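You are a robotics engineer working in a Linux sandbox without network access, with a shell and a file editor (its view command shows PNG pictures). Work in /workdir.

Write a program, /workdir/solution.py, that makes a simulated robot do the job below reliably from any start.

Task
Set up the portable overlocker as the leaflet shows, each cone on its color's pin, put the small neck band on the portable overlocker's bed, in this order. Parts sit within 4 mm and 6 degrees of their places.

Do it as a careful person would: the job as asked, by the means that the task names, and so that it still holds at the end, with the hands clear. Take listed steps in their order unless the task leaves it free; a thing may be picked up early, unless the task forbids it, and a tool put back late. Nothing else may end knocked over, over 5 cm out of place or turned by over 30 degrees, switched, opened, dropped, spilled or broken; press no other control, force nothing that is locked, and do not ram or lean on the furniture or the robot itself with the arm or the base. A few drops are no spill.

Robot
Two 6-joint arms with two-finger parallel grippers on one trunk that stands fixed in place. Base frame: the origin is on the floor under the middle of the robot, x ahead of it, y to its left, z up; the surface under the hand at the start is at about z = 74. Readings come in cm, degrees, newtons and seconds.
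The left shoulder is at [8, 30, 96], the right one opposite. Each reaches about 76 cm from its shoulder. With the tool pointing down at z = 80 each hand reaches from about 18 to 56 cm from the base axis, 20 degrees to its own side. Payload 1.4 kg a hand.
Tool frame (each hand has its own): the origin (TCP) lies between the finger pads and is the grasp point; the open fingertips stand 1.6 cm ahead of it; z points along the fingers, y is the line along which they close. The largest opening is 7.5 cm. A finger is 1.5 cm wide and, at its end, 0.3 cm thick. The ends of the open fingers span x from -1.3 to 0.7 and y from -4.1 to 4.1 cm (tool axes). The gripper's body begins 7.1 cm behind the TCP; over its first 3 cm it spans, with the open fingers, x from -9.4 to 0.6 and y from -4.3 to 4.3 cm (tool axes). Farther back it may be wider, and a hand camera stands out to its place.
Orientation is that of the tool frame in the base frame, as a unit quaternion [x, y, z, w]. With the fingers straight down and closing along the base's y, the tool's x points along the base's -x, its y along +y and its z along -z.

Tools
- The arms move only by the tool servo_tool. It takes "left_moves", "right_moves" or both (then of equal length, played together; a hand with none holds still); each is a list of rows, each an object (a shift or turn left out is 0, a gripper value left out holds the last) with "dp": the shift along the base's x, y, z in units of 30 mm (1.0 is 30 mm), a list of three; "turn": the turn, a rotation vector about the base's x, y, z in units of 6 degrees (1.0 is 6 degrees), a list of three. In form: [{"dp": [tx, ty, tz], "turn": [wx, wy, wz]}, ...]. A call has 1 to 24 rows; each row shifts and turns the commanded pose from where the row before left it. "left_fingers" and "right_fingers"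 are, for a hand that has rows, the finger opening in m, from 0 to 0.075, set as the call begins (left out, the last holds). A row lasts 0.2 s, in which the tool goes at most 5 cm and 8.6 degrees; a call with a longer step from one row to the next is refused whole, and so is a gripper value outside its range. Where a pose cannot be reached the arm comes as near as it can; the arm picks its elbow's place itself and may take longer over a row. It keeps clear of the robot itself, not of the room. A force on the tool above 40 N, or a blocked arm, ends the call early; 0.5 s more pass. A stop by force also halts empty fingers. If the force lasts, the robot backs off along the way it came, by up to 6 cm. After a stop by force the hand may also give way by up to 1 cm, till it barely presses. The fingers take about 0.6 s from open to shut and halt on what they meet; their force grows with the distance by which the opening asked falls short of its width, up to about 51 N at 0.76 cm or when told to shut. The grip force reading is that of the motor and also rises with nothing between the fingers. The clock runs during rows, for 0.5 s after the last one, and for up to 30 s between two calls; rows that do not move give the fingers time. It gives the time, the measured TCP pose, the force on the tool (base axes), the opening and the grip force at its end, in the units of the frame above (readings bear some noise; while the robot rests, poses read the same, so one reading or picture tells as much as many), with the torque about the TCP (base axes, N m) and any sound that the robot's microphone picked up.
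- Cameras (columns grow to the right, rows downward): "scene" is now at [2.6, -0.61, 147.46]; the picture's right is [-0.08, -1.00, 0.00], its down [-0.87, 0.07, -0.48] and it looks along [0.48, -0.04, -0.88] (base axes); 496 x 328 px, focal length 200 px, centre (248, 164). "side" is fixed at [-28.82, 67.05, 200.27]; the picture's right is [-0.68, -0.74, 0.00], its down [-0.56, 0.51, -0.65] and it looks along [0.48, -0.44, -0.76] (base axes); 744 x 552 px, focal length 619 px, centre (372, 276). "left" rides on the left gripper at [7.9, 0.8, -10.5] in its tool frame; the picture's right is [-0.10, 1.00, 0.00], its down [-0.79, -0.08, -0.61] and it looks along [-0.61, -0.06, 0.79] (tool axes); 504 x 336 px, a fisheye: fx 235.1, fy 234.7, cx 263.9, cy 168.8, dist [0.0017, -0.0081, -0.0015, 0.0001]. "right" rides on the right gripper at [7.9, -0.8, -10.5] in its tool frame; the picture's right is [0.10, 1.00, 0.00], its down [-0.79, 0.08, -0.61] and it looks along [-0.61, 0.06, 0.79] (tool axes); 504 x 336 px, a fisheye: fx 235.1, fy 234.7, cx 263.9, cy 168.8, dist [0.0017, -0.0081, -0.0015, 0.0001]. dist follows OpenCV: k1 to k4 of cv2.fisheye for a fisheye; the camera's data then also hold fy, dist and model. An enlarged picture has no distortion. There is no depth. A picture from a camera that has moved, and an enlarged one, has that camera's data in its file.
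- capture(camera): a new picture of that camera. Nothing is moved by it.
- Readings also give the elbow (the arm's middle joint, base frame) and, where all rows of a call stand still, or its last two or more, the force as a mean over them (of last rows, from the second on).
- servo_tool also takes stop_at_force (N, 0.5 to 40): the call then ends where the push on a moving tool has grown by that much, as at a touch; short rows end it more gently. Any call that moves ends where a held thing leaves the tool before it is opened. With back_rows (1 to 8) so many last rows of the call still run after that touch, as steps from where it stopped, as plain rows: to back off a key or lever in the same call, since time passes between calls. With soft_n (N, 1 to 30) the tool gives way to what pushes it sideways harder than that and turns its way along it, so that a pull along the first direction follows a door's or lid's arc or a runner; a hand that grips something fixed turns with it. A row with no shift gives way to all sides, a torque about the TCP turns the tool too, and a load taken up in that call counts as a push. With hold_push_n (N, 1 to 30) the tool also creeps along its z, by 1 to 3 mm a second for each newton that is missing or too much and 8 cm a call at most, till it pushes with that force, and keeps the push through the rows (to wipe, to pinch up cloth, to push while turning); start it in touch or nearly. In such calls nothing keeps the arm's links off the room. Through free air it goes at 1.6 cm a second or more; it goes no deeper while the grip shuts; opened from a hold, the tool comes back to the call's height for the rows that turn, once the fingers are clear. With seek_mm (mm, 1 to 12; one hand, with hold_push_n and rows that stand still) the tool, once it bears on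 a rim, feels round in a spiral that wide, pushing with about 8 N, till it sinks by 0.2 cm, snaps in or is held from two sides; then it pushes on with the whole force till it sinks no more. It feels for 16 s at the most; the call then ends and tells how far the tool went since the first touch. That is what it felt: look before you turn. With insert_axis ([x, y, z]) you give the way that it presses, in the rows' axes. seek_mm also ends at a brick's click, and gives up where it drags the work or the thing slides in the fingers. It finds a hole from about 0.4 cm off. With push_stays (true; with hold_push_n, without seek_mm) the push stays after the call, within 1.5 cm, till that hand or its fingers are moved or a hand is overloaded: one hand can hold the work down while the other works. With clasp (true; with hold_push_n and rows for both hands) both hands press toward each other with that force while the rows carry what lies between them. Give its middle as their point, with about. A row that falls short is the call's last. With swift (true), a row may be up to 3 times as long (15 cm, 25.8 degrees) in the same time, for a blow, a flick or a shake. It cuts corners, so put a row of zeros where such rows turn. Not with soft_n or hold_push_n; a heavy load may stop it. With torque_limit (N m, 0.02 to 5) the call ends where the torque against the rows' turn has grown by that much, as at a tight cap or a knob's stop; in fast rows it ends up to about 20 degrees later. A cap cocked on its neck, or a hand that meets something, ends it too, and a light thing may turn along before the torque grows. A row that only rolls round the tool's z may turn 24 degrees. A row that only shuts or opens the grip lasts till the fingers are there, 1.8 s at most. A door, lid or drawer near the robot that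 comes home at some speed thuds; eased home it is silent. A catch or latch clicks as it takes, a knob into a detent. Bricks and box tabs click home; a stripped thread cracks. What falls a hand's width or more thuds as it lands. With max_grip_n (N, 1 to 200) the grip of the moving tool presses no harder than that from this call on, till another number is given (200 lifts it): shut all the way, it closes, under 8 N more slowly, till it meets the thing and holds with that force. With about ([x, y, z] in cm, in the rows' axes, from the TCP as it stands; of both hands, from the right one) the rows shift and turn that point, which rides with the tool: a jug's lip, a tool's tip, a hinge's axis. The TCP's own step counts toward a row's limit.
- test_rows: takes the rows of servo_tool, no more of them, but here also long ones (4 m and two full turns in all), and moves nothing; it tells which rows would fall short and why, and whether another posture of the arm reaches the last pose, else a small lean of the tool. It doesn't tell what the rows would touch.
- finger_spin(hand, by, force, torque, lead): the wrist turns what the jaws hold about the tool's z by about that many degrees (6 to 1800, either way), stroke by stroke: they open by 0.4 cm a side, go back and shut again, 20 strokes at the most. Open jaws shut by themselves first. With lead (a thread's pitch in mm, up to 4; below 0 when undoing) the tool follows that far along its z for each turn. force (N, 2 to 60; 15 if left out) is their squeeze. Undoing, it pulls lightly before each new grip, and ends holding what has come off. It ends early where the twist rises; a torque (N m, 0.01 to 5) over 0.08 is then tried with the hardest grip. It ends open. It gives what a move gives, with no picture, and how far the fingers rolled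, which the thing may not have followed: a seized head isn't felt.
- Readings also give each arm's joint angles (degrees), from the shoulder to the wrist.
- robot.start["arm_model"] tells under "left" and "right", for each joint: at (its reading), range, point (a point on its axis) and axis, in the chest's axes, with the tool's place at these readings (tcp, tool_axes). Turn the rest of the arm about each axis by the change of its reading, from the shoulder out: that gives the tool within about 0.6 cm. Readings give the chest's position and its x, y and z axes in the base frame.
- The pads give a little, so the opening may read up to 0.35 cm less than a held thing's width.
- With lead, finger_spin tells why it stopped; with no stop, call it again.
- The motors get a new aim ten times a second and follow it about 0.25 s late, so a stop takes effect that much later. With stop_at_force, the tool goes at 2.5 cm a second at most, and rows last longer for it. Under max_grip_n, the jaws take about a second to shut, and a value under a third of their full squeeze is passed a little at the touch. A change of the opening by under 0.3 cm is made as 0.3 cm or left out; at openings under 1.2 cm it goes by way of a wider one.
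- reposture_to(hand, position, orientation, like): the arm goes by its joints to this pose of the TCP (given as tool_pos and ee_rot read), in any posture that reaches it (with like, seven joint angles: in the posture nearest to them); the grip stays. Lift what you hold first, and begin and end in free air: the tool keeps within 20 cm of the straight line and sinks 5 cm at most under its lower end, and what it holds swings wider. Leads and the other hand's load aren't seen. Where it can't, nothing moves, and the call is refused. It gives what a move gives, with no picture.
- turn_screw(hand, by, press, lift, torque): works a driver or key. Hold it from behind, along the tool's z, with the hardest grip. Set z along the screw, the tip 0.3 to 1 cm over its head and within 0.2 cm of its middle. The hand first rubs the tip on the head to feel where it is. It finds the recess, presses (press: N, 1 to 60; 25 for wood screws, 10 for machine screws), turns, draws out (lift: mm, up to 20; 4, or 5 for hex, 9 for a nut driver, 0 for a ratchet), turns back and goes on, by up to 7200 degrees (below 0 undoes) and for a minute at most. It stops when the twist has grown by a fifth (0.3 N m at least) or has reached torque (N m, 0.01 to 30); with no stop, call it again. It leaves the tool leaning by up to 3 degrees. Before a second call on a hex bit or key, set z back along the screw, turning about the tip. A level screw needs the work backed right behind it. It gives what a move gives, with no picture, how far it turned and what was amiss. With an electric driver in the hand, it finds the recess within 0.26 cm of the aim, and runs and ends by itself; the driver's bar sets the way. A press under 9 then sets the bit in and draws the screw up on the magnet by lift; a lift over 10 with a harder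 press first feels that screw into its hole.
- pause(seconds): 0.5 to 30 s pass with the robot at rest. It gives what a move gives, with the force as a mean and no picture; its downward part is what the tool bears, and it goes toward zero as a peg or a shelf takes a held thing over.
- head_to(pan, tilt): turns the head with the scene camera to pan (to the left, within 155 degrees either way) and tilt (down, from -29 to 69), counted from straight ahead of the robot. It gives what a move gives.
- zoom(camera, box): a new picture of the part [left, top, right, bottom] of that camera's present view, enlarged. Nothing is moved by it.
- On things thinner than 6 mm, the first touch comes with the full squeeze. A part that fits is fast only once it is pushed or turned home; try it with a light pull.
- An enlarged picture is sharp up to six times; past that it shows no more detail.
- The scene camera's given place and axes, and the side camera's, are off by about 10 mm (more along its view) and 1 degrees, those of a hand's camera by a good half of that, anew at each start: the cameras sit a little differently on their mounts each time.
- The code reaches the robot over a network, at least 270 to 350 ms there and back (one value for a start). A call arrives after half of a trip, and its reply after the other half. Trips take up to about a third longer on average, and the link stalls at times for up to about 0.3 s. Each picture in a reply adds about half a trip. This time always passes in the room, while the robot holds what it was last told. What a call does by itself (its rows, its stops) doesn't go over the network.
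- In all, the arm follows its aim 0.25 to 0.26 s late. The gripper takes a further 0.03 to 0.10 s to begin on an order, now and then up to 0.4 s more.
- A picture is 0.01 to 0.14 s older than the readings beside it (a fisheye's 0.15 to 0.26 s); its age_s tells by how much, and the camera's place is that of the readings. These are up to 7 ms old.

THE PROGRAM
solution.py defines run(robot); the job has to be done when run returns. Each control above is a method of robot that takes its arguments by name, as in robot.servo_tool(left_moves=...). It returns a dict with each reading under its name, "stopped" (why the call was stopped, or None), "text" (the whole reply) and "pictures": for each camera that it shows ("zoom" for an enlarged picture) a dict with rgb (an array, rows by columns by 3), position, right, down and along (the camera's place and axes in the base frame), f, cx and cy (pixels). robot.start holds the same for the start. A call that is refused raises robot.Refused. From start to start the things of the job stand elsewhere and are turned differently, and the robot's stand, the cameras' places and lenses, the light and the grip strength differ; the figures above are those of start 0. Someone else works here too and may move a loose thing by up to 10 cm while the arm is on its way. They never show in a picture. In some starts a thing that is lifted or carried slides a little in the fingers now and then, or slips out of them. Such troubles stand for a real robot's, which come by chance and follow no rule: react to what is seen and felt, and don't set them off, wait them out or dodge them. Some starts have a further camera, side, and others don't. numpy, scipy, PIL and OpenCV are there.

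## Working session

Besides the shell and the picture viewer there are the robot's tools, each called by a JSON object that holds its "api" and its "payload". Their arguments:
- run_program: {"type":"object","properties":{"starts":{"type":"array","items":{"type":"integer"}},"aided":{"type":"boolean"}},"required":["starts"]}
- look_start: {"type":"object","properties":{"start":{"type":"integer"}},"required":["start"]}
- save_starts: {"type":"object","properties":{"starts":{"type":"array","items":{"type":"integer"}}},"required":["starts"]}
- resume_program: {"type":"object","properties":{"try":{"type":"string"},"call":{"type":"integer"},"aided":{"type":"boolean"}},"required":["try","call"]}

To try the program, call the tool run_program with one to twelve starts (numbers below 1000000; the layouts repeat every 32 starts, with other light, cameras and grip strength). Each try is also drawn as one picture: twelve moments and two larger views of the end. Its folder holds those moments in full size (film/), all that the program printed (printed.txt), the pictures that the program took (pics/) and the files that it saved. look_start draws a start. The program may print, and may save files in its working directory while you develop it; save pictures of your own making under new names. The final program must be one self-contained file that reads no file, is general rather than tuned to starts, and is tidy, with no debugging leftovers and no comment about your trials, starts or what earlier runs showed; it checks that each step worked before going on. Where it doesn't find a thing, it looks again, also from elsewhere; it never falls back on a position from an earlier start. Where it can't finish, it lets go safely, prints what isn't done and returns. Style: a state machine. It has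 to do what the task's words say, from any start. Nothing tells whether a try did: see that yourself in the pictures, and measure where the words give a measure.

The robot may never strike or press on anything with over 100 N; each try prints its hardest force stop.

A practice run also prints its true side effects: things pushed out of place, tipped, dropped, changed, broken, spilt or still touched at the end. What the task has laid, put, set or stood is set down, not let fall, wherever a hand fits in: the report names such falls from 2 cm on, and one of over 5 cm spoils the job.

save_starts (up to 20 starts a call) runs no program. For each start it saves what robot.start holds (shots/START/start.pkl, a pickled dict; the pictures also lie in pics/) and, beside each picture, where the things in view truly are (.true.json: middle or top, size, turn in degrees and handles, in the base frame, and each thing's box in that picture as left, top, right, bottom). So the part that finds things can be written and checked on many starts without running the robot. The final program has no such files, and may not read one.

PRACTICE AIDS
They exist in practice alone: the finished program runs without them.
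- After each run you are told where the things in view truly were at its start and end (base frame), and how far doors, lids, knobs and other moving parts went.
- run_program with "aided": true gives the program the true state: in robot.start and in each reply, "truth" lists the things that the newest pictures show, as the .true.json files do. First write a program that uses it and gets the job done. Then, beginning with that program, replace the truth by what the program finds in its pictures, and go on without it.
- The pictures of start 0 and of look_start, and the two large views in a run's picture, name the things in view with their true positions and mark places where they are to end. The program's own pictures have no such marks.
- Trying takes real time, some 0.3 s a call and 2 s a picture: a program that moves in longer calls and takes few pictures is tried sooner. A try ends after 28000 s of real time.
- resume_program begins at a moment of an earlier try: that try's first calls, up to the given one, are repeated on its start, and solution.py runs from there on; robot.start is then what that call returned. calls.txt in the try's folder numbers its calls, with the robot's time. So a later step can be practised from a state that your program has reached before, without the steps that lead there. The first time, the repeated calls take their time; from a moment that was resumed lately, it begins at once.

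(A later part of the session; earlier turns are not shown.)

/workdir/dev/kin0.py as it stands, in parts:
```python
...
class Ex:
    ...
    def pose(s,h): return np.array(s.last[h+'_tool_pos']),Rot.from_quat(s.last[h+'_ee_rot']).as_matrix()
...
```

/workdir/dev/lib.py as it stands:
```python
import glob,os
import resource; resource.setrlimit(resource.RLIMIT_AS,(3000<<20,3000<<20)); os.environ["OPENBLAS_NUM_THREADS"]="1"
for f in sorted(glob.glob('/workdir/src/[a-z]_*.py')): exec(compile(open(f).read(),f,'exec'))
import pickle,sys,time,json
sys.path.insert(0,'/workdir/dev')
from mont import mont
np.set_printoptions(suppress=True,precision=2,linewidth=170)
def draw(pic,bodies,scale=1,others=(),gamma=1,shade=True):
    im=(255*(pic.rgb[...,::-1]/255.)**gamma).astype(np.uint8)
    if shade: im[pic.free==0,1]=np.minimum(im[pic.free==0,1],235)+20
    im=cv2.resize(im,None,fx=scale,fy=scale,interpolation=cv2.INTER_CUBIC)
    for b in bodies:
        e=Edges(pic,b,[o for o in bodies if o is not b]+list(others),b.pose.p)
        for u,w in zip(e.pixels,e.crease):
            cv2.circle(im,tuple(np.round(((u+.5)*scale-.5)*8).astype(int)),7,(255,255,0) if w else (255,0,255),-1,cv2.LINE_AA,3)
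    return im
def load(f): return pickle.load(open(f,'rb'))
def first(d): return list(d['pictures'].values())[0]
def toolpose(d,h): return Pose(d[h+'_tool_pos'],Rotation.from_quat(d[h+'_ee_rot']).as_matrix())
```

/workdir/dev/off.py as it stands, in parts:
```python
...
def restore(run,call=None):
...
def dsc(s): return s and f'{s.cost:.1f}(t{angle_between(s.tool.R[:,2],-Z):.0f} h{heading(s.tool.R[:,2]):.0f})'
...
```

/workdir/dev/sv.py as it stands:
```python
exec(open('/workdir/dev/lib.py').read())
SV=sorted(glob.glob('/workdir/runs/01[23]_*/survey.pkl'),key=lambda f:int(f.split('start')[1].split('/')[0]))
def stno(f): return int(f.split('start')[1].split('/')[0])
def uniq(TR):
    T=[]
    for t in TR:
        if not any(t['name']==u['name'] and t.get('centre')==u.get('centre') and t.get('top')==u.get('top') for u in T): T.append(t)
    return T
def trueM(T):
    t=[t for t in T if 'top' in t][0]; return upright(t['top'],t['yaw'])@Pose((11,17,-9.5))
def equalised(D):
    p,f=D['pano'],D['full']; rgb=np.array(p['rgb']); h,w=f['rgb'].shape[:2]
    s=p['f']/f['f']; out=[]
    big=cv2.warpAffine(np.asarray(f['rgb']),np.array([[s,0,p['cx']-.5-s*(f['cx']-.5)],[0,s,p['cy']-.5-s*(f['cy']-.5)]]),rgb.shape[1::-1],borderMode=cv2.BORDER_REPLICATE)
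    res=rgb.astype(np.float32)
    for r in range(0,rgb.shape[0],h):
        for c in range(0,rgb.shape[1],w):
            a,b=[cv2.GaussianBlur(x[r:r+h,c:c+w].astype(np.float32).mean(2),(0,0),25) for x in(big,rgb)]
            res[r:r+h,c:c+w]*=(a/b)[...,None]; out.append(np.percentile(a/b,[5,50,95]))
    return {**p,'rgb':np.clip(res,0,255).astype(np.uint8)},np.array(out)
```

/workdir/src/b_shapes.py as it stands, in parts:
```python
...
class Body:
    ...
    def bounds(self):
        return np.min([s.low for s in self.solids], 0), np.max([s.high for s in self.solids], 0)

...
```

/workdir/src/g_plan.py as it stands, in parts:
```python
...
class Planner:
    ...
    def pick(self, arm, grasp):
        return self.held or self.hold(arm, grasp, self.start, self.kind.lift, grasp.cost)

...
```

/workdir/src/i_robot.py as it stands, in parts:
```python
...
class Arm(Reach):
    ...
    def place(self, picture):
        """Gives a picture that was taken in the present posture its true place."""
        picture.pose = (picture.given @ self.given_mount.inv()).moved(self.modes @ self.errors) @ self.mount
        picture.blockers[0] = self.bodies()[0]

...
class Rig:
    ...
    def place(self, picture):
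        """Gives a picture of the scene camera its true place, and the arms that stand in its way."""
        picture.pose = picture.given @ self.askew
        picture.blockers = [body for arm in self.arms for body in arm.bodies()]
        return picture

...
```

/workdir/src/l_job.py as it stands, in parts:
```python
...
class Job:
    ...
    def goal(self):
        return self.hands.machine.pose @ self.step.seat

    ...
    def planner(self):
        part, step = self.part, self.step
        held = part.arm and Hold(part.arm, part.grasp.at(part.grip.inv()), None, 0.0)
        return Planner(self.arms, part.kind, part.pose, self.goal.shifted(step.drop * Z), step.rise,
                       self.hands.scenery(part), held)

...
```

View /workdir/runs/034_start18/film.png

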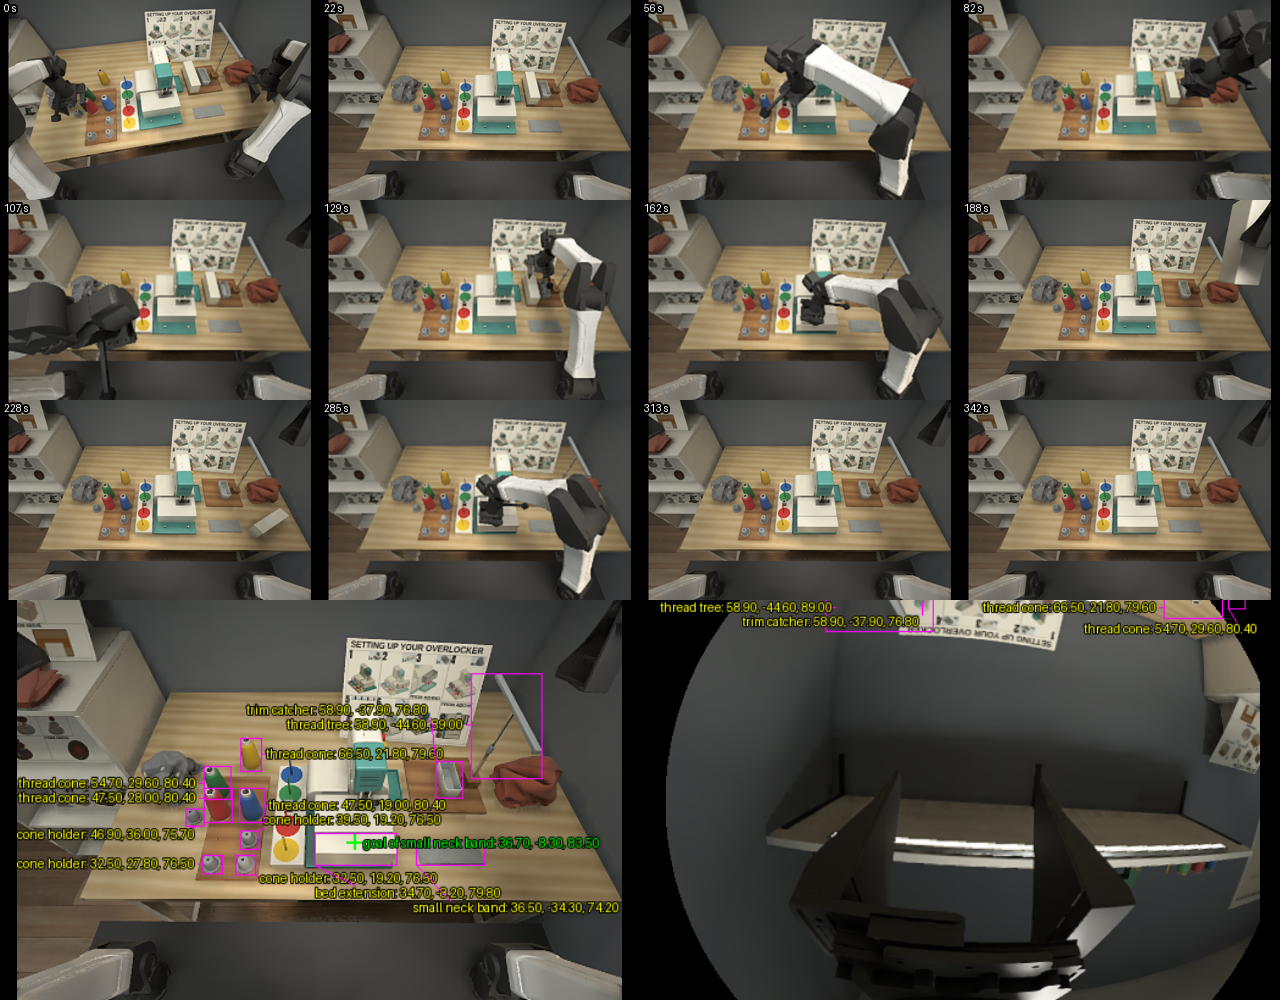

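```bash
cd /workdir && cat > /tmp/t18.py <<'EOF'
__name__='x'; exec(open('/workdir/dev/off.py').read())
job=restore('034_start18',181)
h=job.hands
job.step=job.steps[1]; job.part=[p for p in h.parts if p.kind is job.step.kind][0]
print('catcher',job.part.pose.p,job.part.pose.yaw,job.part.pose.tilt,'goal',job.goal.p)
for p in h.parts: print(p.name,p.pose and p.pose.p.round(1), p.pose and round(p.pose.yaw))
for y in (False,True):
    h.heaps_yield=y
    pl=job.planner()
    print('yield',y)
    for arm,g in pl.options:
        a,b=pl.pick(arm,g),pl.place(arm,g)
        if a or b: print(arm.name,g.pose.p.round(1),dsc(a and a.site),dsc(b and b.site))
for b in h.heaps: print(b.bounds())
EOF
python /tmp/t18.py | cut -c1-200 | head -90
```

```text
catcher [107.14  -3.82  74.46] 89.656221374897 0.038299824708732964 goal [ 59.17 -21.52  75.2 ]
bed extension [36.4 -8.6 76.2] 89
trim catcher [107.1  -3.8  74.5] 90
cone holder [34.7 19.  74.5] 5
cone holder [41.7 19.  74.5] 0
cone holder [48.9 35.5 74.3] 0
cone holder [34.7 27.7 74.6] 0
blue cone [49.7 18.7 74.5] 0
green cone [56.9 29.2 74.6] 0
red cone [49.8 27.7 74.6] 5
yellow cone [68.4 21.1 74.3] 0
thread tree [ 59.5 -44.8  75.5] -1
neck band [ 38.1 -34.2  74.3] 89
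yield False
right [-0.5 -2.1  3.8] None 0.3(t20 h-1)
right [-0.6 -2.1  3.7] None 0.3(t30 h-1)
right [-0.8 -2.1  3.6] None 0.6(t40 h-1)
right [-1.8 -2.1  3.9] None 0.3(t10 h-1)
right [-2.  -2.1  3.8] None 0.3(t20 h-1)
right [-2.1 -2.1  3.7] None 0.3(t30 h-1)
right [-0.9 -2.1  3.4] None 1.4(t50 h-1)
right [-2.3 -2.1  3.6] None 0.6(t40 h-1)
right [-3.3 -2.1  3.9] None 0.3(t10 h-1)
right [-3.5 -2.1  3.8] None 0.3(t20 h-1)
right [-1.  -2.1  3.3] None 2.1(t60 h-1)
right [-3.6 -2.1  3.7] None 0.3(t30 h-1)
right [-2.4 -2.1  3.4] None 1.4(t50 h-1)
right [-3.8 -2.1  3.6] None 0.8(t40 h-1)
right [-2.5 -2.1  3.3] None 2.1(t60 h-1)
right [-5.4 -0.6  3.9] None 3.0(t25 h89)
right [-3.9 -2.1  3.4] None 2.2(t50 h-1)
right [-5.4 -0.6  3.8] None 1.1(t30 h89)
right [-5.4 -0.7  3.7] None 0.9(t35 h89)
right [-5.4 -0.8  3.7] None 1.1(t40 h89)
right [-5.4 -0.8  3.6] None 1.6(t45 h89)
right [-5.4 -1.1  3.9] None 1.4(t25 h89)
right [-5.4 -1.1  3.8] None 1.7(t30 h89)
right [-5.4 -0.9  3.5] None 2.3(t50 h89)
right [-5.4 -1.2  3.7] None 2.2(t35 h89)
right [-5.4 -1.3  3.7] None 2.8(t40 h89)
right [5.4 0.4 3.9] None 3.3(t25 h89)
right [-5.4 -1.3  3.6] None 3.2(t45 h89)
right [-5.4 -1.4  3.5] None 3.6(t50 h89)
yield True
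right [-0.5 -2.1  3.8] None 0.3(t20 h-1)
right [-0.6 -2.1  3.7] None 0.3(t30 h-1)
right [-0.8 -2.1  3.6] None 0.6(t40 h-1)
right [-1.8 -2.1  3.9] None 0.3(t10 h-1)
right [-2.  -2.1  3.8] None 0.3(t20 h-1)
right [-2.1 -2.1  3.7] None 0.3(t30 h-1)
right [-0.9 -2.1  3.4] None 1.4(t50 h-1)
right [-2.3 -2.1  3.6] None 0.6(t40 h-1)
right [-3.3 -2.1  3.9] None 0.3(t10 h-1)
right [-3.5 -2.1  3.8] None 0.3(t20 h-1)
right [-1.  -2.1  3.3] None 2.1(t60 h-1)
right [-3.6 -2.1  3.7] None 0.3(t30 h-1)
right [-2.4 -2.1  3.4] None 1.4(t50 h-1)
right [-3.8 -2.1  3.6] None 0.8(t40 h-1)
right [-2.5 -2.1  3.3] None 2.1(t60 h-1)
right [-5.4 -0.6  3.9] None 3.0(t25 h89)
right [-3.9 -2.1  3.4] None 2.2(t50 h-1)
right [-5.4 -0.6  3.8] None 1.1(t30 h89)
right [-5.4 -0.7  3.7] None 0.9(t35 h89)
right [-5.4 -0.8  3.7] None 1.1(t40 h89)
right [-5.4 -0.8  3.6] None 1.6(t45 h89)
right [-5.4 -1.1  3.9] None 1.4(t25 h89)
right [-5.4 -1.1  3.8] None 1.7(t30 h89)
right [-5.4 -0.9  3.5] None 2.3(t50 h89)
right [-5.4 -1.2  3.7] None 2.2(t35 h89)
right [-5.4 -1.3  3.7] None 2.8(t40 h89)
right [5.4 0.4 3.9] None 3.3(t25 h89)
right [-5.4 -1.3  3.6] None 3.2(t45 h89)
right [-5.4 -1.4  3.5] None 3.6(t50 h89)
(array([ 76.29, -65.21,  73.  ]), array([111.79,  -7.09,  93.07]))
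(array([52.71, 36.74, 73.  ]), array([75.18, 56.45, 88.89]))
(array([ 51.67, -69.08,  73.  ]), array([ 71.5 , -52.53,  87.04]))
(array([ 55.73, -43.4 ,  73.  ]), array([ 70.13, -36.82,  82.14]))
```

```bash
cd /workdir && cat src/e_arm.py
```

```text
# --------------------------------------------------------------------------- the arms' build

# Joints: azimuth, shoulder, elbow, wrist pitch, wrist yaw, roll.
JOINT_LOW = np.array([-125, -85, 14, -88, -84, -118.0])
JOINT_HIGH = np.array([125, 112, 170, 88, 84, 118.0])
UPPER_ARM, FOREARM, FOREARM_OFFSET, WRIST_LINK = 26.4, 24.5, 6.0, 7.43
WRIST_TO_TCP, HAND_WEIGHT_AT = np.array([4.4, 0, 16.6]), np.array([1.5, 0, 6])
POINTING_DOWN = np.diag([-1.0, 1, -1])
MAX_OPENING, FINGER_TIP = 7.5, 1.6


def about(axis, angles):
    """Rotation matrices about a coordinate axis (0, 1 or 2), one for each angle."""
    angles = np.radians(np.asarray(angles, float))
    a, b = (axis + 1) % 3, (axis + 2) % 3
    result = np.zeros(angles.shape + (3, 3))
    result[..., axis, axis] = 1
    result[..., a, a] = result[..., b, b] = np.cos(angles)
    result[..., b, a], result[..., a, b] = np.sin(angles), -np.sin(angles)
    return result


def aimed(yaw, tilt):
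    """The tool's axes when its fingers lean from straight down by tilt, toward the heading yaw."""
    return about(2, yaw) @ about(1, -tilt) @ POINTING_DOWN


def arm_base(side):
    return np.array([6.0, 30.0 * side, 96.0])


class Posture:
    """Where the links of an arm are, for each row of joint angles."""

    def __init__(self, side, joints):
        self.side, self.joints = side, np.atleast_2d(joints)
        azimuth, shoulder, elbow, pitch, yaw, roll = self.joints.T
        plane = about(2, azimuth)
        self.outward, self.hinge = plane[:, :, 0], plane[:, :, 1]
        self.shoulder = arm_base(side) + 2 * self.outward
        self.elbow = self.shoulder + UPPER_ARM * self.leaning(shoulder)
        self.forearm = self.elbow + FOREARM_OFFSET * self.leaning(shoulder + elbow - 90)
        self.pitch = self.forearm + FOREARM * self.leaning(shoulder + elbow)
        self.wrist = self.pitch + WRIST_LINK * self.leaning(shoulder + elbow + pitch)
        pitched = plane @ about(1, shoulder + elbow + pitch - 180) @ POINTING_DOWN
        self.yaw_axis = pitched[:, :, 0]
        self.R = pitched @ about(0, yaw) @ about(2, roll)
        self.p = self.wrist + self.R @ WRIST_TO_TCP

    def leaning(self, angles):
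        return np.sin(np.radians(angles))[:, None] * self.outward + np.cos(np.radians(angles))[:, None] * Z

    def turning(self, axes, centres):
        """The tool's twist per degree about these axes."""
        axes = np.broadcast_to(axes, self.p.shape)
        return np.c_[np.radians(np.cross(axes, self.p - centres)), axes]

    def error_modes(self):
        """Twists by which the true tool may differ from its reading, each at its usual size."""
        base, zero = arm_base(self.side), np.zeros_like(self.p)
        azimuth = np.radians(self.joints[:, :1])
        swivel, nod = self.turning(Z, base), self.turning(self.hinge, self.pitch)
        overhang = ((self.p - self.pitch) * self.outward).sum(1, keepdims=True) / 15
        sideways = (np.cross(self.R @ HAND_WEIGHT_AT, -Z) * self.yaw_axis).sum(1, keepdims=True) / 3
        lean, wag = self.turning(self.hinge, self.shoulder), self.turning(self.yaw_axis, self.wrist)
        modes = [0.15 * lean * np.sin(np.radians(self.joints[:, 1:2])), 0.12 * wag * sideways,
                 0.3 * swivel, 0.15 * swivel * np.sin(azimuth), 0.15 * swivel * np.cos(azimuth),
                 0.35 * lean, 0.4 * self.turning(self.hinge, self.elbow), 2.1 * nod, 0.35 * nod * overhang,
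                 1.4 * wag, 2.3 * self.turning(self.R[:, :, 2], self.wrist),
                 0.15 * np.c_[zero, self.hinge * self.joints[:, 1:2] / 45]]
        for k, axis in enumerate(np.eye(3)):
            modes += [0.25 * np.c_[self.R[:, :, k], zero], 0.35 * np.c_[zero, self.R[:, :, k]],
                      0.9 * np.c_[zero + axis, zero], 0.5 * self.turning(axis, base), 0.35 * np.c_[zero, zero + axis]]
        modes += [size * np.tile(row, (len(zero), 1)) for size, row in zip(LOCAL_ERROR, np.eye(6))]
        return np.stack(modes, -1)

    def link_balls(self):
        """Centres of the balls that stand for the links; LINK_RADII has their sizes."""
        motor = -4.5 * self.yaw_axis
        return np.stack([a + share * (b - a) for a, b, shares in (
            (self.shoulder, self.elbow, (0.3, 0.53, 0.76, 1)), (self.forearm, self.pitch, (0, 0.2, 0.4, 0.6, 0.8, 1)),
            (self.pitch, self.wrist, (0.5, 1)), (self.pitch + motor, self.wrist + motor, (0.5, 1))) for share in shares], 1)


LINK_RADII = np.array([4.5, 4.5, 5.5, 6, 6, 4.5, 4, 4, 4, 5, 5, 4.2, 3.8, 3.8])
USUAL_SAG = (1.7, 1.8)  # the first two modes, by which the arm gives way to its weight
LOCAL_ERROR = np.array([0.1, 0.1, 0.1, 0.16, 0.16, 0.16])  # the last six modes, which hold only near one posture


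def joints_for(side, p, R):
    """Joint angles for each tool pose, and by how many degrees they keep within their ranges."""
    p, R = np.reshape(p, (-1, 3)), np.reshape(R, (-1, 3, 3))
    wrist = p - R @ WRIST_TO_TCP - arm_base(side)
    azimuth, radius = np.degrees(np.arctan2(wrist[:, 1], wrist[:, 0])), np.hypot(wrist[:, 0], wrist[:, 1])
    local = about(2, -azimuth) @ R
    lean = (np.degrees(np.arctan2(local[:, 0, 2], local[:, 2, 2])) + 60) % 360 - 60
    rest = POINTING_DOWN @ about(1, 180 - lean) @ local
    yaw = np.degrees(np.arctan2(-rest[:, 1, 2], rest[:, 2, 2]))
    roll = np.degrees(np.arctan2(-rest[:, 0, 1], rest[:, 0, 0]))
    out, up = radius - 2 - WRIST_LINK * np.sin(np.radians(lean)), wrist[:, 2] - WRIST_LINK * np.cos(np.radians(lean))
    lower = np.hypot(FOREARM, FOREARM_OFFSET)
    cosine = (out ** 2 + up ** 2 - UPPER_ARM ** 2 - lower ** 2) / (2 * UPPER_ARM * lower)
    bend = np.arccos(np.clip(cosine, -1, 1))
    shoulder = np.degrees(np.arctan2(out, up) - np.arctan2(lower * np.sin(bend), UPPER_ARM + lower * np.cos(bend)))
    elbow = np.degrees(bend + np.arctan2(FOREARM_OFFSET, FOREARM))
    joints = np.c_[azimuth, shoulder, elbow, lean - shoulder - elbow, yaw, roll]
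    room = np.minimum(joints - JOINT_LOW, JOINT_HIGH - joints)
    room[:, 2] = np.minimum(room[:, 2], 400 * (1 - cosine) - 6)
    return joints, np.minimum(room.min(1), 2 * (radius - 10))


def finger_section(z):
    """A finger's thickness and the x of its slanted edge, at this z of the tool frame."""
    levels = [-7, -5.8, -4.5, -1.3, FINGER_TIP]
    return np.interp(z, levels, [2.8, 2.7, 2.15, 0.81, 0.29]), np.interp(z, levels, [-8.8, -8.4, -6.3, -3.1, -0.45])


@lru_cache(maxsize=None)
def hand_balls(side, opening):
    """Rows of x, y, z and radius of the balls that stand for the gripper and its camera."""
    balls = []
    for z in (1.43, 0.9, 0.2, -0.6, -1.5, -2.5, -3.6, -4.8, -6.2):
        thickness, edge = finger_section(z)
        radius = thickness / 2
        count = int(np.ceil((0.6 - edge - thickness) / max(0.55, 0.9 * thickness))) + 1
        balls += [(x, sign * (opening / 2 + radius), z, radius)
                  for x in np.linspace(edge + radius, 0.6 - radius, count) for sign in (1, -1)]
    balls += [(finger_section(z)[1] + 0.3, sign * (opening / 2 + 0.3), z, 0.3)
              for z in np.arange(-7, -0.5, 0.7) for sign in (1, -1)]
    balls += [(x, y, -8.5, 1.7) for x in (-8, -5.6, -3.2, -0.8) for y in (-3, -1, 1, 3)]
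    balls += [(x, y, -7.7, 0.8) for x in (-8.8, 0) for y in (-3.7, -1.9, 0, 1.9, 3.7)]
    balls += [(-4.4, 0, -11.6, 3.6), (-4.4, 0, -14.2, 3.6), (-8.2, 0, -11.3, 2.4), (8.5, 0.8 * side, -11.3, 2.3)]
    balls += [(x, 0.09 * x * side, -9.5 - 0.2 * x, 1.0) for x in (0.5, 2, 3.5, 5)]
    return np.array(balls)


@lru_cache(maxsize=None)
def hand_shapes(opening):
    """The gripper, as it hides things from a camera."""
    hulls = [[(x, y, z) for x in (-9.4, 0.6) for y in (-4.5, 4.5) for z in (-6.3, -10)],
             [(x, y, z) for x in (-9.5, -1.2) for y in (-3.2, 3.2) for z in (-9, -17)]]
    for sign in (1, -1):
        for levels in ((FINGER_TIP, -1.3), (-1.3, -4.5), (-4.5, -5.8), (-5.8, -8.5)):
            hulls.append([(x, sign * (opening / 2 + y), z) for z in levels for thickness, edge in [finger_section(z)]
                          for x in (edge, 0.6) for y in (0, thickness)])
    return [Hull(corners, 0.15) for corners in hulls]


def finger_edges(opening):
    """The fingers' outline as their own camera sees it."""
    shapes = []
    for sign in (1, -1):
        def line(corners, outward, weight=1.0):
            return Wire([(x, sign * (opening / 2 + y), z) for x, y, z in corners], outward, 'dark', weight)
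        shapes += [line([(0.6, 0.3, 1.45), (0.6, 0.81, -1.3), (0.6, 2.15, -4.5)], sign * Y),
                   line([(-0.76, 0, 1.2), (-1.88, 0.02, 0), (-3.3, 0.12, -1.5), (-4.63, 0.2, -3)], -sign * Y),
                   line([(0.6, 0.1, FINGER_TIP), (0.6, 0.2, FINGER_TIP)], Z, 4.0)]
    return shapes
```

```bash
cd /workdir && cat src/h_survey.py; grep -n "survey\|sight" runs/034_start18/log.txt | cut -c1-250 | head -30
```

```text
# --------------------------------------------------------------------------- finding things in the scene camera's view

TABLE_TOP, BOARD = 74.0, 0.8


def peaks(share, radius, count):
    """Pixels at the middles of the thickest patches, a radius apart."""
    heap = cv2.GaussianBlur(share[::2, ::2].astype(np.float32), (0, 0), radius / 5)
    floor, found = max(0.3 * heap.max(), 0.02), []
    while len(found) < count and heap.max() > floor:
        spot = cv2.minMaxLoc(heap)[3]
        found.append(2 * np.array(spot))
        cv2.circle(heap, spot, radius // 2, 0, -1)
    return found


def patches(mask, least):
    """The pixels of each connected patch of at least this size, the largest first."""
    _, labels, stats, _ = cv2.connectedComponentsWithStats(mask.astype(np.uint8))
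    areas = stats[1:, cv2.CC_STAT_AREA]
    return [np.argwhere(labels == k + 1)[:, ::-1] for k in np.argsort(-areas) if areas[k] >= least]


def grown(mask, radius):
    return cv2.distanceTransform(1 - mask.astype(np.uint8), cv2.DIST_L2, 3) <= radius


def opened(mask, radius):
    """The part of the mask that is at least twice the radius wide."""
    return grown(~grown(~mask, radius), radius)


def closed(mask, radius):
    return ~opened(~mask, radius)


def table_in(picture):
    """The table top's ranges in x and y."""
    wood = opened((picture.colour('wood') > 0.5) & (picture.value > 0.3), 3)
    x, y, _ = picture.on_level(patches(wood, 0)[0], TABLE_TOP).T
    near, far = np.percentile(x[np.abs(y) < 30], [0.5, 99.7])
    return np.array([(near, far), np.percentile(y[np.abs(x - far + 8) < 6], [0.3, 99.7])])


def over_table(picture, table, height=0.0):
    """A mask of the pixels that show what lies over the table at this height."""
    rows, columns = picture.free.shape
    spots = picture.on_level(np.dstack(np.meshgrid(np.arange(1, columns, 3), np.arange(1, rows, 3))), TABLE_TOP + height)
    inside = ((spots[..., :2] > table[:, 0]) & (spots[..., :2] < table[:, 1])).all(2)
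    return cv2.resize(inside.astype(np.uint8), (columns, rows), interpolation=cv2.INTER_NEAREST) > 0


def likely_poses(picture, body, guesses, span, turn, others):
    """Scores and poses, the best first: each guess slid and turned until its colours fill its outline."""
    slides = np.linspace(-span, span, 11)
    twists = np.array([(x, y, 0, 0, 0, w) for x in slides for y in slides for w in {-turn, 0, turn}])
    results = []
    for guess in guesses:
        pivot = guess(np.mean(body.bounds(), 0))
        edges = Edges(picture, body.at(guess), others, pivot)
        if len(edges) > 10:
            width = np.clip(0.2 * span * np.median(np.linalg.norm(edges.motion_across[:, :2], axis=1)), 2, 7)
            scores = edges.contrast(twists, width) / (edges.weights[~edges.crease].sum() + 8)
            results.append((scores.max(), guess.moved(twists[scores.argmax()], pivot)))
    return sorted(results, key=lambda result: -result[0])


def find_machine(picture, machine):
    """The machine's fit, searched round the teal patches."""
    head = np.array([0.2, -19.5, 24])
    spots = picture.on_level(peaks(picture.colour('teal'), 60, 3), TABLE_TOP + head[2])
    guesses = [upright(spot, yaw) @ Pose(-head) for spot in spots for yaw in range(0, 360, 12)]
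    fits = []
    for _, pose in likely_poses(picture, machine, guesses, 4.0, 4, [])[:4]:
        fits.append(fit_pose(machine.at(pose), [picture], spread(1.5, (1.2, 1.2, 3)), pivot=pose(MACHINE_MIDDLE)))
    return max(fits, key=lambda fit: fit.quality, default=None)


def likeness(picture, kind, fit, others):
    """How well a fitted part agrees with the picture: by its edges, and by its colour within."""
    inside = picture.silhouette(Body([Hull(kind.showy.pieces[0])], fit.pose))
    pixels = np.argwhere(inside)[:, ::-1][::7]
    if len(pixels) < 5:
        return 0.0
    points = picture.pose.p + picture.rays(pixels) * norm(fit.pose(kind.mark) - picture.pose.p)
    seen = ~np.any([body.hides(points, picture.pose.p) for body in [*others, *picture.blockers]], axis=0)
    fill = picture.colour(kind.colour)[pixels[seen, 1], pixels[seen, 0]].sum() / (seen.sum() + 0.1 * len(seen))
    return fit.quality * float(ramp(fill, 0.15, 0.6))


def resting_doubt(kind, pose, shift, turn, tilt):
    """The covariance of a part that lies on the table or a board."""
    doubt = spread((shift, shift, 0.4), (tilt, tilt, turn))
    flat = turned(np.diag([1, 1, 1, 1, 1, 0.01 if kind.round else 1]), pose.R)
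    return flat @ doubt @ flat


def sight(picture, kind, pose, others, shift=0.5):
    """The likeness and pose of a part that is expected near this pose."""
    tilt = 5 if kind.round else 1
    fit = fit_pose(kind.body.at(pose), [picture], resting_doubt(kind, pose, shift, 4, tilt), others, pose(kind.middle))
    return likeness(picture, kind, fit, others) * (1.0 if pose.tilt < 45 else 0.85 ** (len(kind.rests) - 1)), fit.pose


def changes(picture, before):
    """A mask of where the picture differs from an earlier one of the same view."""
    if before is None or before.free.shape != picture.free.shape or norm(before.c - picture.c) > 1:
        return np.zeros(picture.free.shape, bool)
    old, new = (np.log(cv2.GaussianBlur(p.image, (0, 0), 1.5) + 25) for p in (before, picture))
    return grown(opened(np.abs(new - old - np.median(new - old, (0, 1))).max(2) > 0.13, 3), 5)


def supports(picture, pixel, height, bodies):
    """The levels of the table and the bodies on which a point at this pixel may stand so high."""
    levels = np.arange(TABLE_TOP + 14, TABLE_TOP + 1.5, -0.2)
    feet, gaps = picture.on_level(pixel, levels[:, None] + height) - height * Z, np.ones(len(levels))
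    for body in bodies:
        body.limit(feet, gaps)
    return [TABLE_TOP + BOARD / 2, *levels[1:][np.diff((gaps < 0.1).astype(int)) > 0]]


def sightings(picture, kind, table, open_area, others, count, fallen):
    """Likenesses and poses, the best first, of where parts of this kind may lie; fallen ones also on the others."""
    mark, sizes = kind.mark, np.sort(kind.showy.high - kind.showy.low)
    scale = picture.f[0] / (picture.pose.p[2] - TABLE_TOP - mark[2])
    share = picture.colour(kind.colour)
    share = share * (open_area & ~opened(closed(share * open_area > 0.3, 6), 0.65 * scale * norm(sizes[:2])))
    guesses = []
    for rest in kind.rests if fallen or kind.round else kind.rests[:1]:
        height = rest(mark)[2]
        for spot in peaks(share * over_table(picture, table, BOARD / 2 + height), int(np.clip(4 * sizes[2], 24, 45)), 20):
            guesses += [Pose(picture.on_level(spot, level + height) - R @ mark, R)
                        for level in supports(picture, spot, height, others if fallen else []) for R in kind.turnings(rest, 15)]
    found = []
    for _, pose in likely_poses(picture, kind.body, guesses, np.clip(0.3 * sizes[2], 1.5, 3.5), 5, others):
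        near = [(score, other) for score, other in found if norm(pose(mark) - other(mark)) < 2]
        if not any(score > 0.75 or angle_between(pose.R[:, 2], other.R[:, 2]) < 60 for score, other in near):
            found.append(sight(picture, kind, pose, others))
        if len(found) >= 4 + 5 * count or sum(score > 0.75 for score, _ in found) >= count:
            break
    score, pose = max(found, key=lambda result: result[0], default=(1, None))
    if score < 0.85 and not kind.round:
        found += [sight(picture, kind, pose @ Pose(slide * X), others) for slide in (-4.5, -3, -1.5, 1.5, 3, 4.5)]
    return sorted(found, key=lambda result: -result[0])


def heap_over(picture, pixels, slope):
    """A hull for an unknown thing that fills these pixels and rises from its near foot at this slope."""
    eye = picture.pose.p
    edge = cv2.convexHull(pixels)[:, 0]
    edge = np.vstack([a + np.outer(midpoints(int(norm(b - a)) + 1), b - a) for a, b in zip(edge, np.roll(edge, -1, 0))])
    feet = picture.on_level(edge, TABLE_TOP)
    bearing, radius = np.arctan2(*(feet - eye).T[1::-1]), np.hypot(*(feet - eye).T[:2])
    nearest = np.where(np.abs(bearing[:, None] - bearing) < 0.01, radius, np.inf).min(1)
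    share = slope * (radius - nearest) / (eye[2] - TABLE_TOP + slope * radius)
    return Body([Hull(np.vstack([feet[::12] - Z, (feet + share[:, None] * (eye - feet))[::12]]))])


def clutter_in(picture, table, open_area):
    """The pixels of each thing on the table that is neither wood nor a known part."""
    inner = table + [1.5, -1.5]
    backdrop = Body([Box(inner[0, 1] + np.array([-1, 0]), inner[1], (TABLE_TOP, TABLE_TOP + 32))])
    behind = picture.silhouette(backdrop) & (picture.value > 0.5)
    area, glare = open_area & (over_table(picture, inner) | behind), picture.rgb.max(2) >= CLIPPED
    odd = (picture.colour('wood') < 0.3) & ~glare & area
    odd |= closed(odd, 14) & glare & area
    within = over_table(picture, inner + [[6, 0], [0, 0]])
    return [pixels for pixels in patches(opened(closed(opened(odd, 1), 5), 7), 900) if within[tuple(pixels.T[::-1])].sum() > 300]


def bare_spots(picture, table, open_area):
    """Points of the table top, a centimetre apart, and how far each is from anything but bare table."""
    red, green, _ = cv2.split(cv2.GaussianBlur(picture.image, (0, 0), 2) + 1)
    wood = (picture.colour('wood', 2) > 0.5) & open_area
    bare = wood & (green / red > np.median((green / red)[wood & over_table(picture, table)]) - 0.055)
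    x, y = np.meshgrid(np.arange(*table[0]), np.arange(*table[1]))
    points = np.dstack([x, y, 0 * x + TABLE_TOP])
    free = np.pad(Picture.sample(bare.astype(np.uint8), picture.project(points)), 1)
    return points.reshape(-1, 3), cv2.distanceTransform(free, cv2.DIST_L2, 3)[1:-1, 1:-1].ravel()
2:[16|22|36] survey M [49.71  8.31 74.  ] -0.5 lost [] heaps 4
40:[108|187|119] survey M [49.71  8.31 74.  ] -0.5 lost [] heaps 4
47:[128|228|144] survey M [49.71  8.31 74.  ] -0.5 lost [] heaps 4
67:[181|304|186] survey M [49.71  8.31 74.  ] -0.5 lost [] heaps 4
70:[188|304|194] survey M [49.71  8.31 74.  ] -0.5 lost [] heaps 4
73:[195|304|203] survey M [49.71  8.31 74.  ] -0.5 lost [] heaps 4
76:[202|304|211] survey M [49.71  8.31 74.  ] -0.5 lost [] heaps 4
79:[209|304|219] survey M [49.71  8.31 74.  ] -0.5 lost [] heaps 4
```

View /workdir/runs/034_start18/o0016_survey.jpg

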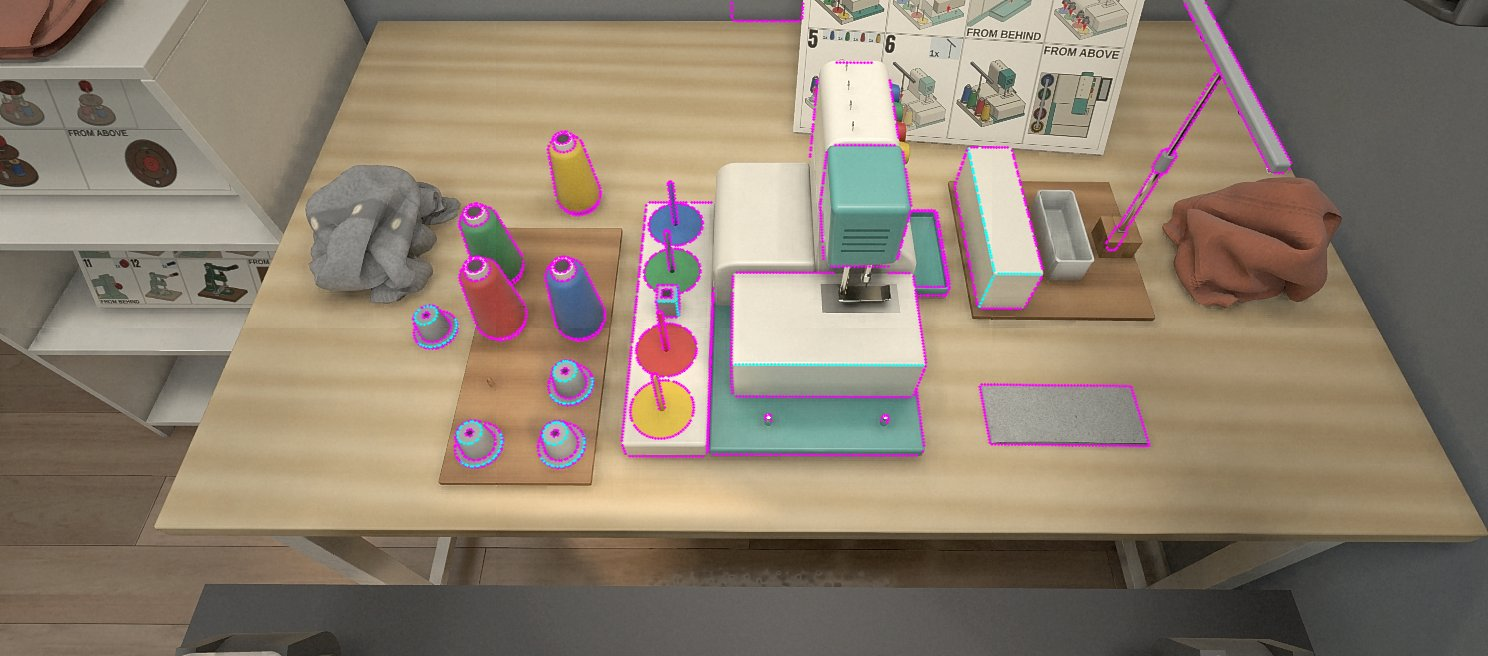

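```bash
cd /workdir && cat dev/svtest.py dev/lib.py dev/dbg.py | cut -c1-220; grep -n "def colour" -A32 src/c_vision.py
```

```text
exec(open('/workdir/dev/sv.py').read())
class FakeRig:
    def __init__(s,D):
        s.D=D; s.askew=Pose(); s.arms=[]
    def panorama(s,pts):
        p=Picture(equalised(s.D)[0]); p.pose=p.given@s.askew
        J=s.D['joints']; bl=[]
        for side,j in zip((1,-1),J):
            r=Reach(side); c,rad=r.balls(np.array(j),3.0); ch=np.r_[:len(LINK_RADII),-5:0]; P=Posture(side,np.array(j))
            bl+=[Body(hand_shapes(3.0),Pose(P.p[0],P.R[0])),Body([Balls(c[0,ch],rad[ch])])]
        p.blockers=bl; return p
def bench_for(D):
    steps=[s for st in leaflet() for s in st]
    global Rig
    keep=Rig; Rig=lambda robot:FakeRig(D)
    try: b=Hands(None,[Part(s.name,s.kind) for s in steps])
    finally: Rig=keep
    return b,steps
def test(f,save=True):
    D=load(f); T=uniq(D['truth']); M=trueM(T); b,steps=bench_for(D); t=time.time(); p=b.survey(); t=time.time()-t
    out=[]
    for part in b.parts:
        if not part.pose: out.append(f'{part.name}:LOST'); continue
        C=[u for u in T if u['name'].split()[-1]==part.name.split()[-1] and 'centre' in u]
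        mine=b.machine.pose.local(part.middle); e=min((norm(mine-M.local(u['centre'])) for u in C),default=-1)
        out.append(f'{part.name.split()[0][:3]}{part.name.split()[-1][:2]} {part.score:.2f}/{e:.1f}'+('L' if part.pose.tilt>45 else '')+('!!' if e>1.2 else ''))
    print(stno(f),f'{t:.1f}s',' '.join(out),'H',len(b.heaps),flush=True)
    if save: cv2.imwrite(f'/workdir/tmp/sv{stno(f)}.jpg',draw(p,[b.machine]+[q.body for q in b.parts if q.pose],shade=False))
    return b,p
if __name__=='__main__':
    for f in SV:
        if len(sys.argv)<2 or str(stno(f)) in sys.argv[1:]: test(f)
import glob,os
import resource; resource.setrlimit(resource.RLIMIT_AS,(3000<<20,3000<<20)); os.environ["OPENBLAS_NUM_THREADS"]="1"
for f in sorted(glob.glob('/workdir/src/[a-z]_*.py')): exec(compile(open(f).read(),f,'exec'))
import pickle,sys,time,json
sys.path.insert(0,'/workdir/dev')
from mont import mont
np.set_printoptions(suppress=True,precision=2,linewidth=170)
def draw(pic,bodies,scale=1,others=(),gamma=1,shade=True):
    im=(255*(pic.rgb[...,::-1]/255.)**gamma).astype(np.uint8)
    if shade: im[pic.free==0,1]=np.minimum(im[pic.free==0,1],235)+20
    im=cv2.resize(im,None,fx=scale,fy=scale,interpolation=cv2.INTER_CUBIC)
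    for b in bodies:
        e=Edges(pic,b,[o for o in bodies if o is not b]+list(others),b.pose.p)
        for u,w in zip(e.pixels,e.crease):
            cv2.circle(im,tuple(np.round(((u+.5)*scale-.5)*8).astype(int)),7,(255,255,0) if w else (255,0,255),-1,cv2.LINE_AA,3)
    return im
def load(f): return pickle.load(open(f,'rb'))
def first(d): return list(d['pictures'].values())[0]
def toolpose(d,h): return Pose(d[h+'_tool_pos'],Rotation.from_quat(d[h+'_ee_rot']).as_matrix())
import pickle,time,traceback,os
np.set_printoptions(suppress=True,precision=2,linewidth=200)
T0=time.time(); DBG={'n':0,'truth':None,'calls':0}; LOGF=open('log.txt','w')
def say(*a): print(f'[{DBG["calls"]}|{DBG.get("clock",0):.0f}|{time.time()-T0:.0f}]',*a,flush=True,file=LOGF)
_call=Rig.call
def call(self,control,**kw):
    try: r=_call(self,control,**kw)
    except Exception as e: say('REFUSED',control,e); raise
    DBG['calls']+=1; DBG['clock']=r.get('clock',DBG.get('clock',0))
    if r.get('truth') and r.get('pictures'): DBG['truth']=r['truth']
    if r.get('stopped'): say('STOPPED',str(r['stopped'])[:110])
    if 'sound' in r.get('text','').lower(): say('SOUND',[l for l in r['text'].split('\n') if 'sound' in l.lower()])
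    DBG['last']=r
    return r
Rig.call=call
def overlay(pic,bodies,tag,others=(),scale=2):
    im=cv2.resize((255*(pic.rgb[...,::-1]/255.)**.75).astype(np.uint8),None,fx=scale,fy=scale,interpolation=cv2.INTER_CUBIC)
    for b in bodies:
        e=Edges(pic,b,[o for o in bodies if o is not b]+list(others),b.pose.p)
        for u,w in zip(e.pixels,e.crease):
            cv2.circle(im,tuple(np.round(((u+.5)*scale-.5)*8).astype(int)),6,(255,255,0) if w else (255,0,255),-1,cv2.LINE_AA,3)
    cv2.imwrite(f'o{DBG["calls"]:04d}_{tag}.jpg',im,[1,85])
def true_machine():
    for t in DBG['truth'] or []:
        if 'top' in t: DBG['M']=upright(t['top'],t['yaw'])@Pose((11,17,-9.5))
    return DBG.get('M')
def versus(bench,part):
    M=true_machine()
    if M is None: return ''
    mine=bench.machine.pose.local(part.middle); C=[t for t in DBG['truth'] if t['name'].split()[-1]==part.name.split()[-1] and 'centre' in t]
    if not C: return 'untold'
    t=min(C,key=lambda t:norm(M.local(t['centre'])-mine))
    return f"err {mine-M.local(t['centre'])} true tilt {t.get('tilt')} yaw {t.get('yaw')}"
_refit=Bench.refit
def refit(self,part,pictures,cov,search=True,widen=False):
    b=part.pose; q=_refit(self,part,pictures,cov,search,widen); d=b.twist_to(part.pose)
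    say(f'refit {part.name} q{q:.2f} at',self.machine.pose.local(part.pose.p),f't{part.pose.tilt:.1f} y{part.pose.yaw:.1f} d{norm(d[:3]):.2f}/{norm(d[3:]):.1f}',versus(self,part))
    for i,p in enumerate(pictures): overlay(p,[part.body,self.machine],part.name.split()[-1]+str(i),self.things(part))
    return q
Bench.refit=refit
_learn=Arm.learn
def learn(self,pic,lm,others):
    b=self.tool; f=_learn(self,pic,lm,others); d=b.twist_to(self.tool)
    if f<.5 or norm(d[:3])>.3 or norm(d[3:])>.6 or not self.calibrated: say(f'learn {self.name} q{f:.2f} n{DBG["fit"].agreed:.0f}',d if f else '')
    if not self.calibrated: overlay(pic,[lm],'cal',others,1)
    return f
Arm.learn=learn
_fm=Arm.find_mount
def fm(self,pic):
    q,m=_fm(self,pic); say(f'mount {self.name} q{q:.2f}',self.given_mount.twist_to(m),pic.white); return q,m
Arm.find_mount=fm
_survey=Bench.survey
def survey(self):
    p=_survey(self); overlay(p,[self.machine]+[q.body for q in self.parts if q.pose],'survey',scale=1)
    lost=[q.name for q in self.parts if not q.pose]; say('survey M',self.machine.pose.p,f'{self.machine.pose.yaw:.1f}','lost',lost,'heaps',len(self.heaps))
    return p
Bench.survey=survey
_lower=Hands.lower
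def lower(self,part,goal,force,least):
    b=goal.local(part.pose.p); h=_lower(self,part,goal,force,least); say(f'lower F{force} from {b} h {h:.2f}',goal.local(part.pose.p)[:2],part.arm.force.round()); return h
Hands.lower=lower
_grip=Hands.grip
def grip(self,part,arm,grasp,hold):
    try: _grip(self,part,arm,grasp,hold)
    finally: say('grip',arm.opening,'of',grasp.width)
Hands.grip=grip
_follow=Arm.follow
def follow(self,path,speed):
    ok=_follow(self,path,speed)
    if not ok: say('MISS joints',self.joints,'path',np.round(path).astype(int).tolist(),txt(DBG['last']))
    return ok
Arm.follow=follow
def traced(name):
    f=getattr(Job,name)
    def g(self):
        if name not in('plan','survey'): say('==',name.upper(),self.step.name)
        try: r=f(self)
        except Setback as e: say('!! SETBACK',e); raise
        if name=='plan' and r is not State.SEARCH:
            l=self.leg; d=lambda s:s and f'{s.cost:.1f}(t{angle_between(s.tool.R[:,2],-Z):.0f} h{heading(s.tool.R[:,2]):.0f})'
            say(f'== PLAN {self.step.name} {l.cost:.1f} {l.arm.name} w{l.grasp.width}',self.part.pose.p,d(l.pick),d(l.place),'final' if l.final else f'via {l.target.p} {l.target.yaw:.0f}/{l.target.tilt:.0f}','air' if l.t
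        return r
    setattr(Job,name,g)
for _s in State:
    if _s is not State.END: traced(_s.name.lower())
def txt(r): return (r['text'].split('clock')[0]+'|'+r['text'].split('head pan')[1][20:]).replace('\n',' ')[:600]
FITS=[]; _fit=fit_pose
def fit_pose(body,pictures,covariance,others=(),pivot=None,search=True,thorough=False):
    pics=[(int(p.rgb.sum()),p.pose,p.white,list(p.blockers)) for p in pictures]
    f=DBG['fit']=_fit(body,pictures,covariance,others,pivot,search,thorough)
    if pictures[0].rgb.shape[1]<600 and len(FITS)<400: FITS.append(dict(call=DBG['calls'],pics=pics,body=body,cov=covariance,others=list(others),pivot=pivot,search=search,fit=f,truth=DBG['truth']))
    return f
def dump():
    import sys,types
    m=types.ModuleType(__name__); m.__dict__.update(globals()); sys.modules[__name__]=m
    pickle.dump(FITS,open('fits.pkl','wb'))
_run=run
def run(robot):
    try: _run(robot)
    finally: dump(); print(f'real {time.time()-T0:.0f}s, cpu {time.process_time():.0f}s, {DBG["calls"]} calls, {__import__("resource").getrusage(0).ru_maxrss>>10} MB')
SETBACKS_A_STEP=int(5)
import io,base64
def snapshot(job):
    import sys,types
    m=types.ModuleType(__name__); m.__dict__.update(globals()); sys.modules[__name__]=m
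    kinds=[s.kind for s in job.steps]
    class P(pickle.Pickler):
        def persistent_id(s,o):
            if o is job.robot: return 'robot'
            if isinstance(o,Kind): return kinds.index(o)
    with open(f'snap{DBG["calls"]}.pkl','wb') as f: P(f).dump(job.__dict__)
def restore(job,data):
    kinds=[s.kind for s in job.steps]; robot=job.robot
    class U(pickle.Unpickler):
        def persistent_load(s,k): return robot if k=='robot' else kinds[k]
        def find_class(s,m,n): return globals()[n] if n in globals() and not m.startswith(('numpy','scipy','builtins','copyreg')) else super().find_class(m,n)
    job.__dict__.update(U(io.BytesIO(data)).load())
_plan=Job.plan
def plan(self):
    snapshot(self); return _plan(self)
Job.plan=plan
RESUME=None
_init=Job.__init__
def init(self,robot):
    if RESUME is None: return _init(self,robot)
    class Fake: start=RESUME_START
    _init(self,Fake); self.robot=robot; restore(self,base64.b64decode(RESUME[1])); DBG['calls']=RESUME[0]
    Job.start=lambda self:State.PLAN
Job.__init__=init
58:    def colour(self, name, blur=0.0):
59-        """How much each pixel looks like the colour, from 0 to 1."""
60-        if (name, blur) not in self.classes:
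61-            if blur:
62-                share = cv2.GaussianBlur(self.colour(name), (0, 0), blur)
63-            elif name in HUES:
64-                hue, spread, least = HUES[name]
65-                share = (ramp(np.abs(wrap(self.hue - hue)), spread + 4, spread - 4)
66-                         * ramp(self.saturation, least - 0.07, least + 0.07) * ramp(self.value, 0.1, 0.2))
67-            elif name == 'white':
68-                share = ramp(self.saturation, 0.32, 0.2) * ramp(self.value, 0.34, 0.58) * (1 - self.colour('wood'))
69-            elif name == 'grey':
70-                cold = ramp(np.abs(wrap(self.hue - 215)), 70, 40)
71-                bright = ramp(self.value - 0.2 * cold * ramp(self.saturation, 0.02, 0.08), 0.75, 0.9)
72-                share = (ramp(self.saturation - 0.1 * cold, 0.28, 0.16) * ramp(self.value, 0.08, 0.22)
73-                         * (1 - 0.6 * bright) * (1 - self.colour('wood')))
74-            elif name == 'pale':
75-                share = np.maximum(self.colour('white'), 0.35 * self.colour('grey'))
76-            elif name == 'dark':
77-                share = ramp(self.value, 0.5, 0.28) * ramp(self.saturation * self.value, 0.2, 0.1)
78-            elif name == 'lit':
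79-                share = ramp(self.value / cv2.GaussianBlur(self.value, (0, 0), 3), 0.98, 1.07)
80-            else:
81-                share = np.full_like(self.hue, 0.5)
82-            self.classes[name, blur] = share.astype(np.float32)
83-        return self.classes[name, blur]
84-
85-    def bend(self, angle):
86-        k, square = self.dist, angle * angle
87-        return 1 + square * (k[0] + square * (k[1] + square * (k[2] + square * k[3])))
88-
89-    def project(self, points):
90-        local = self.pose.local(points)
```

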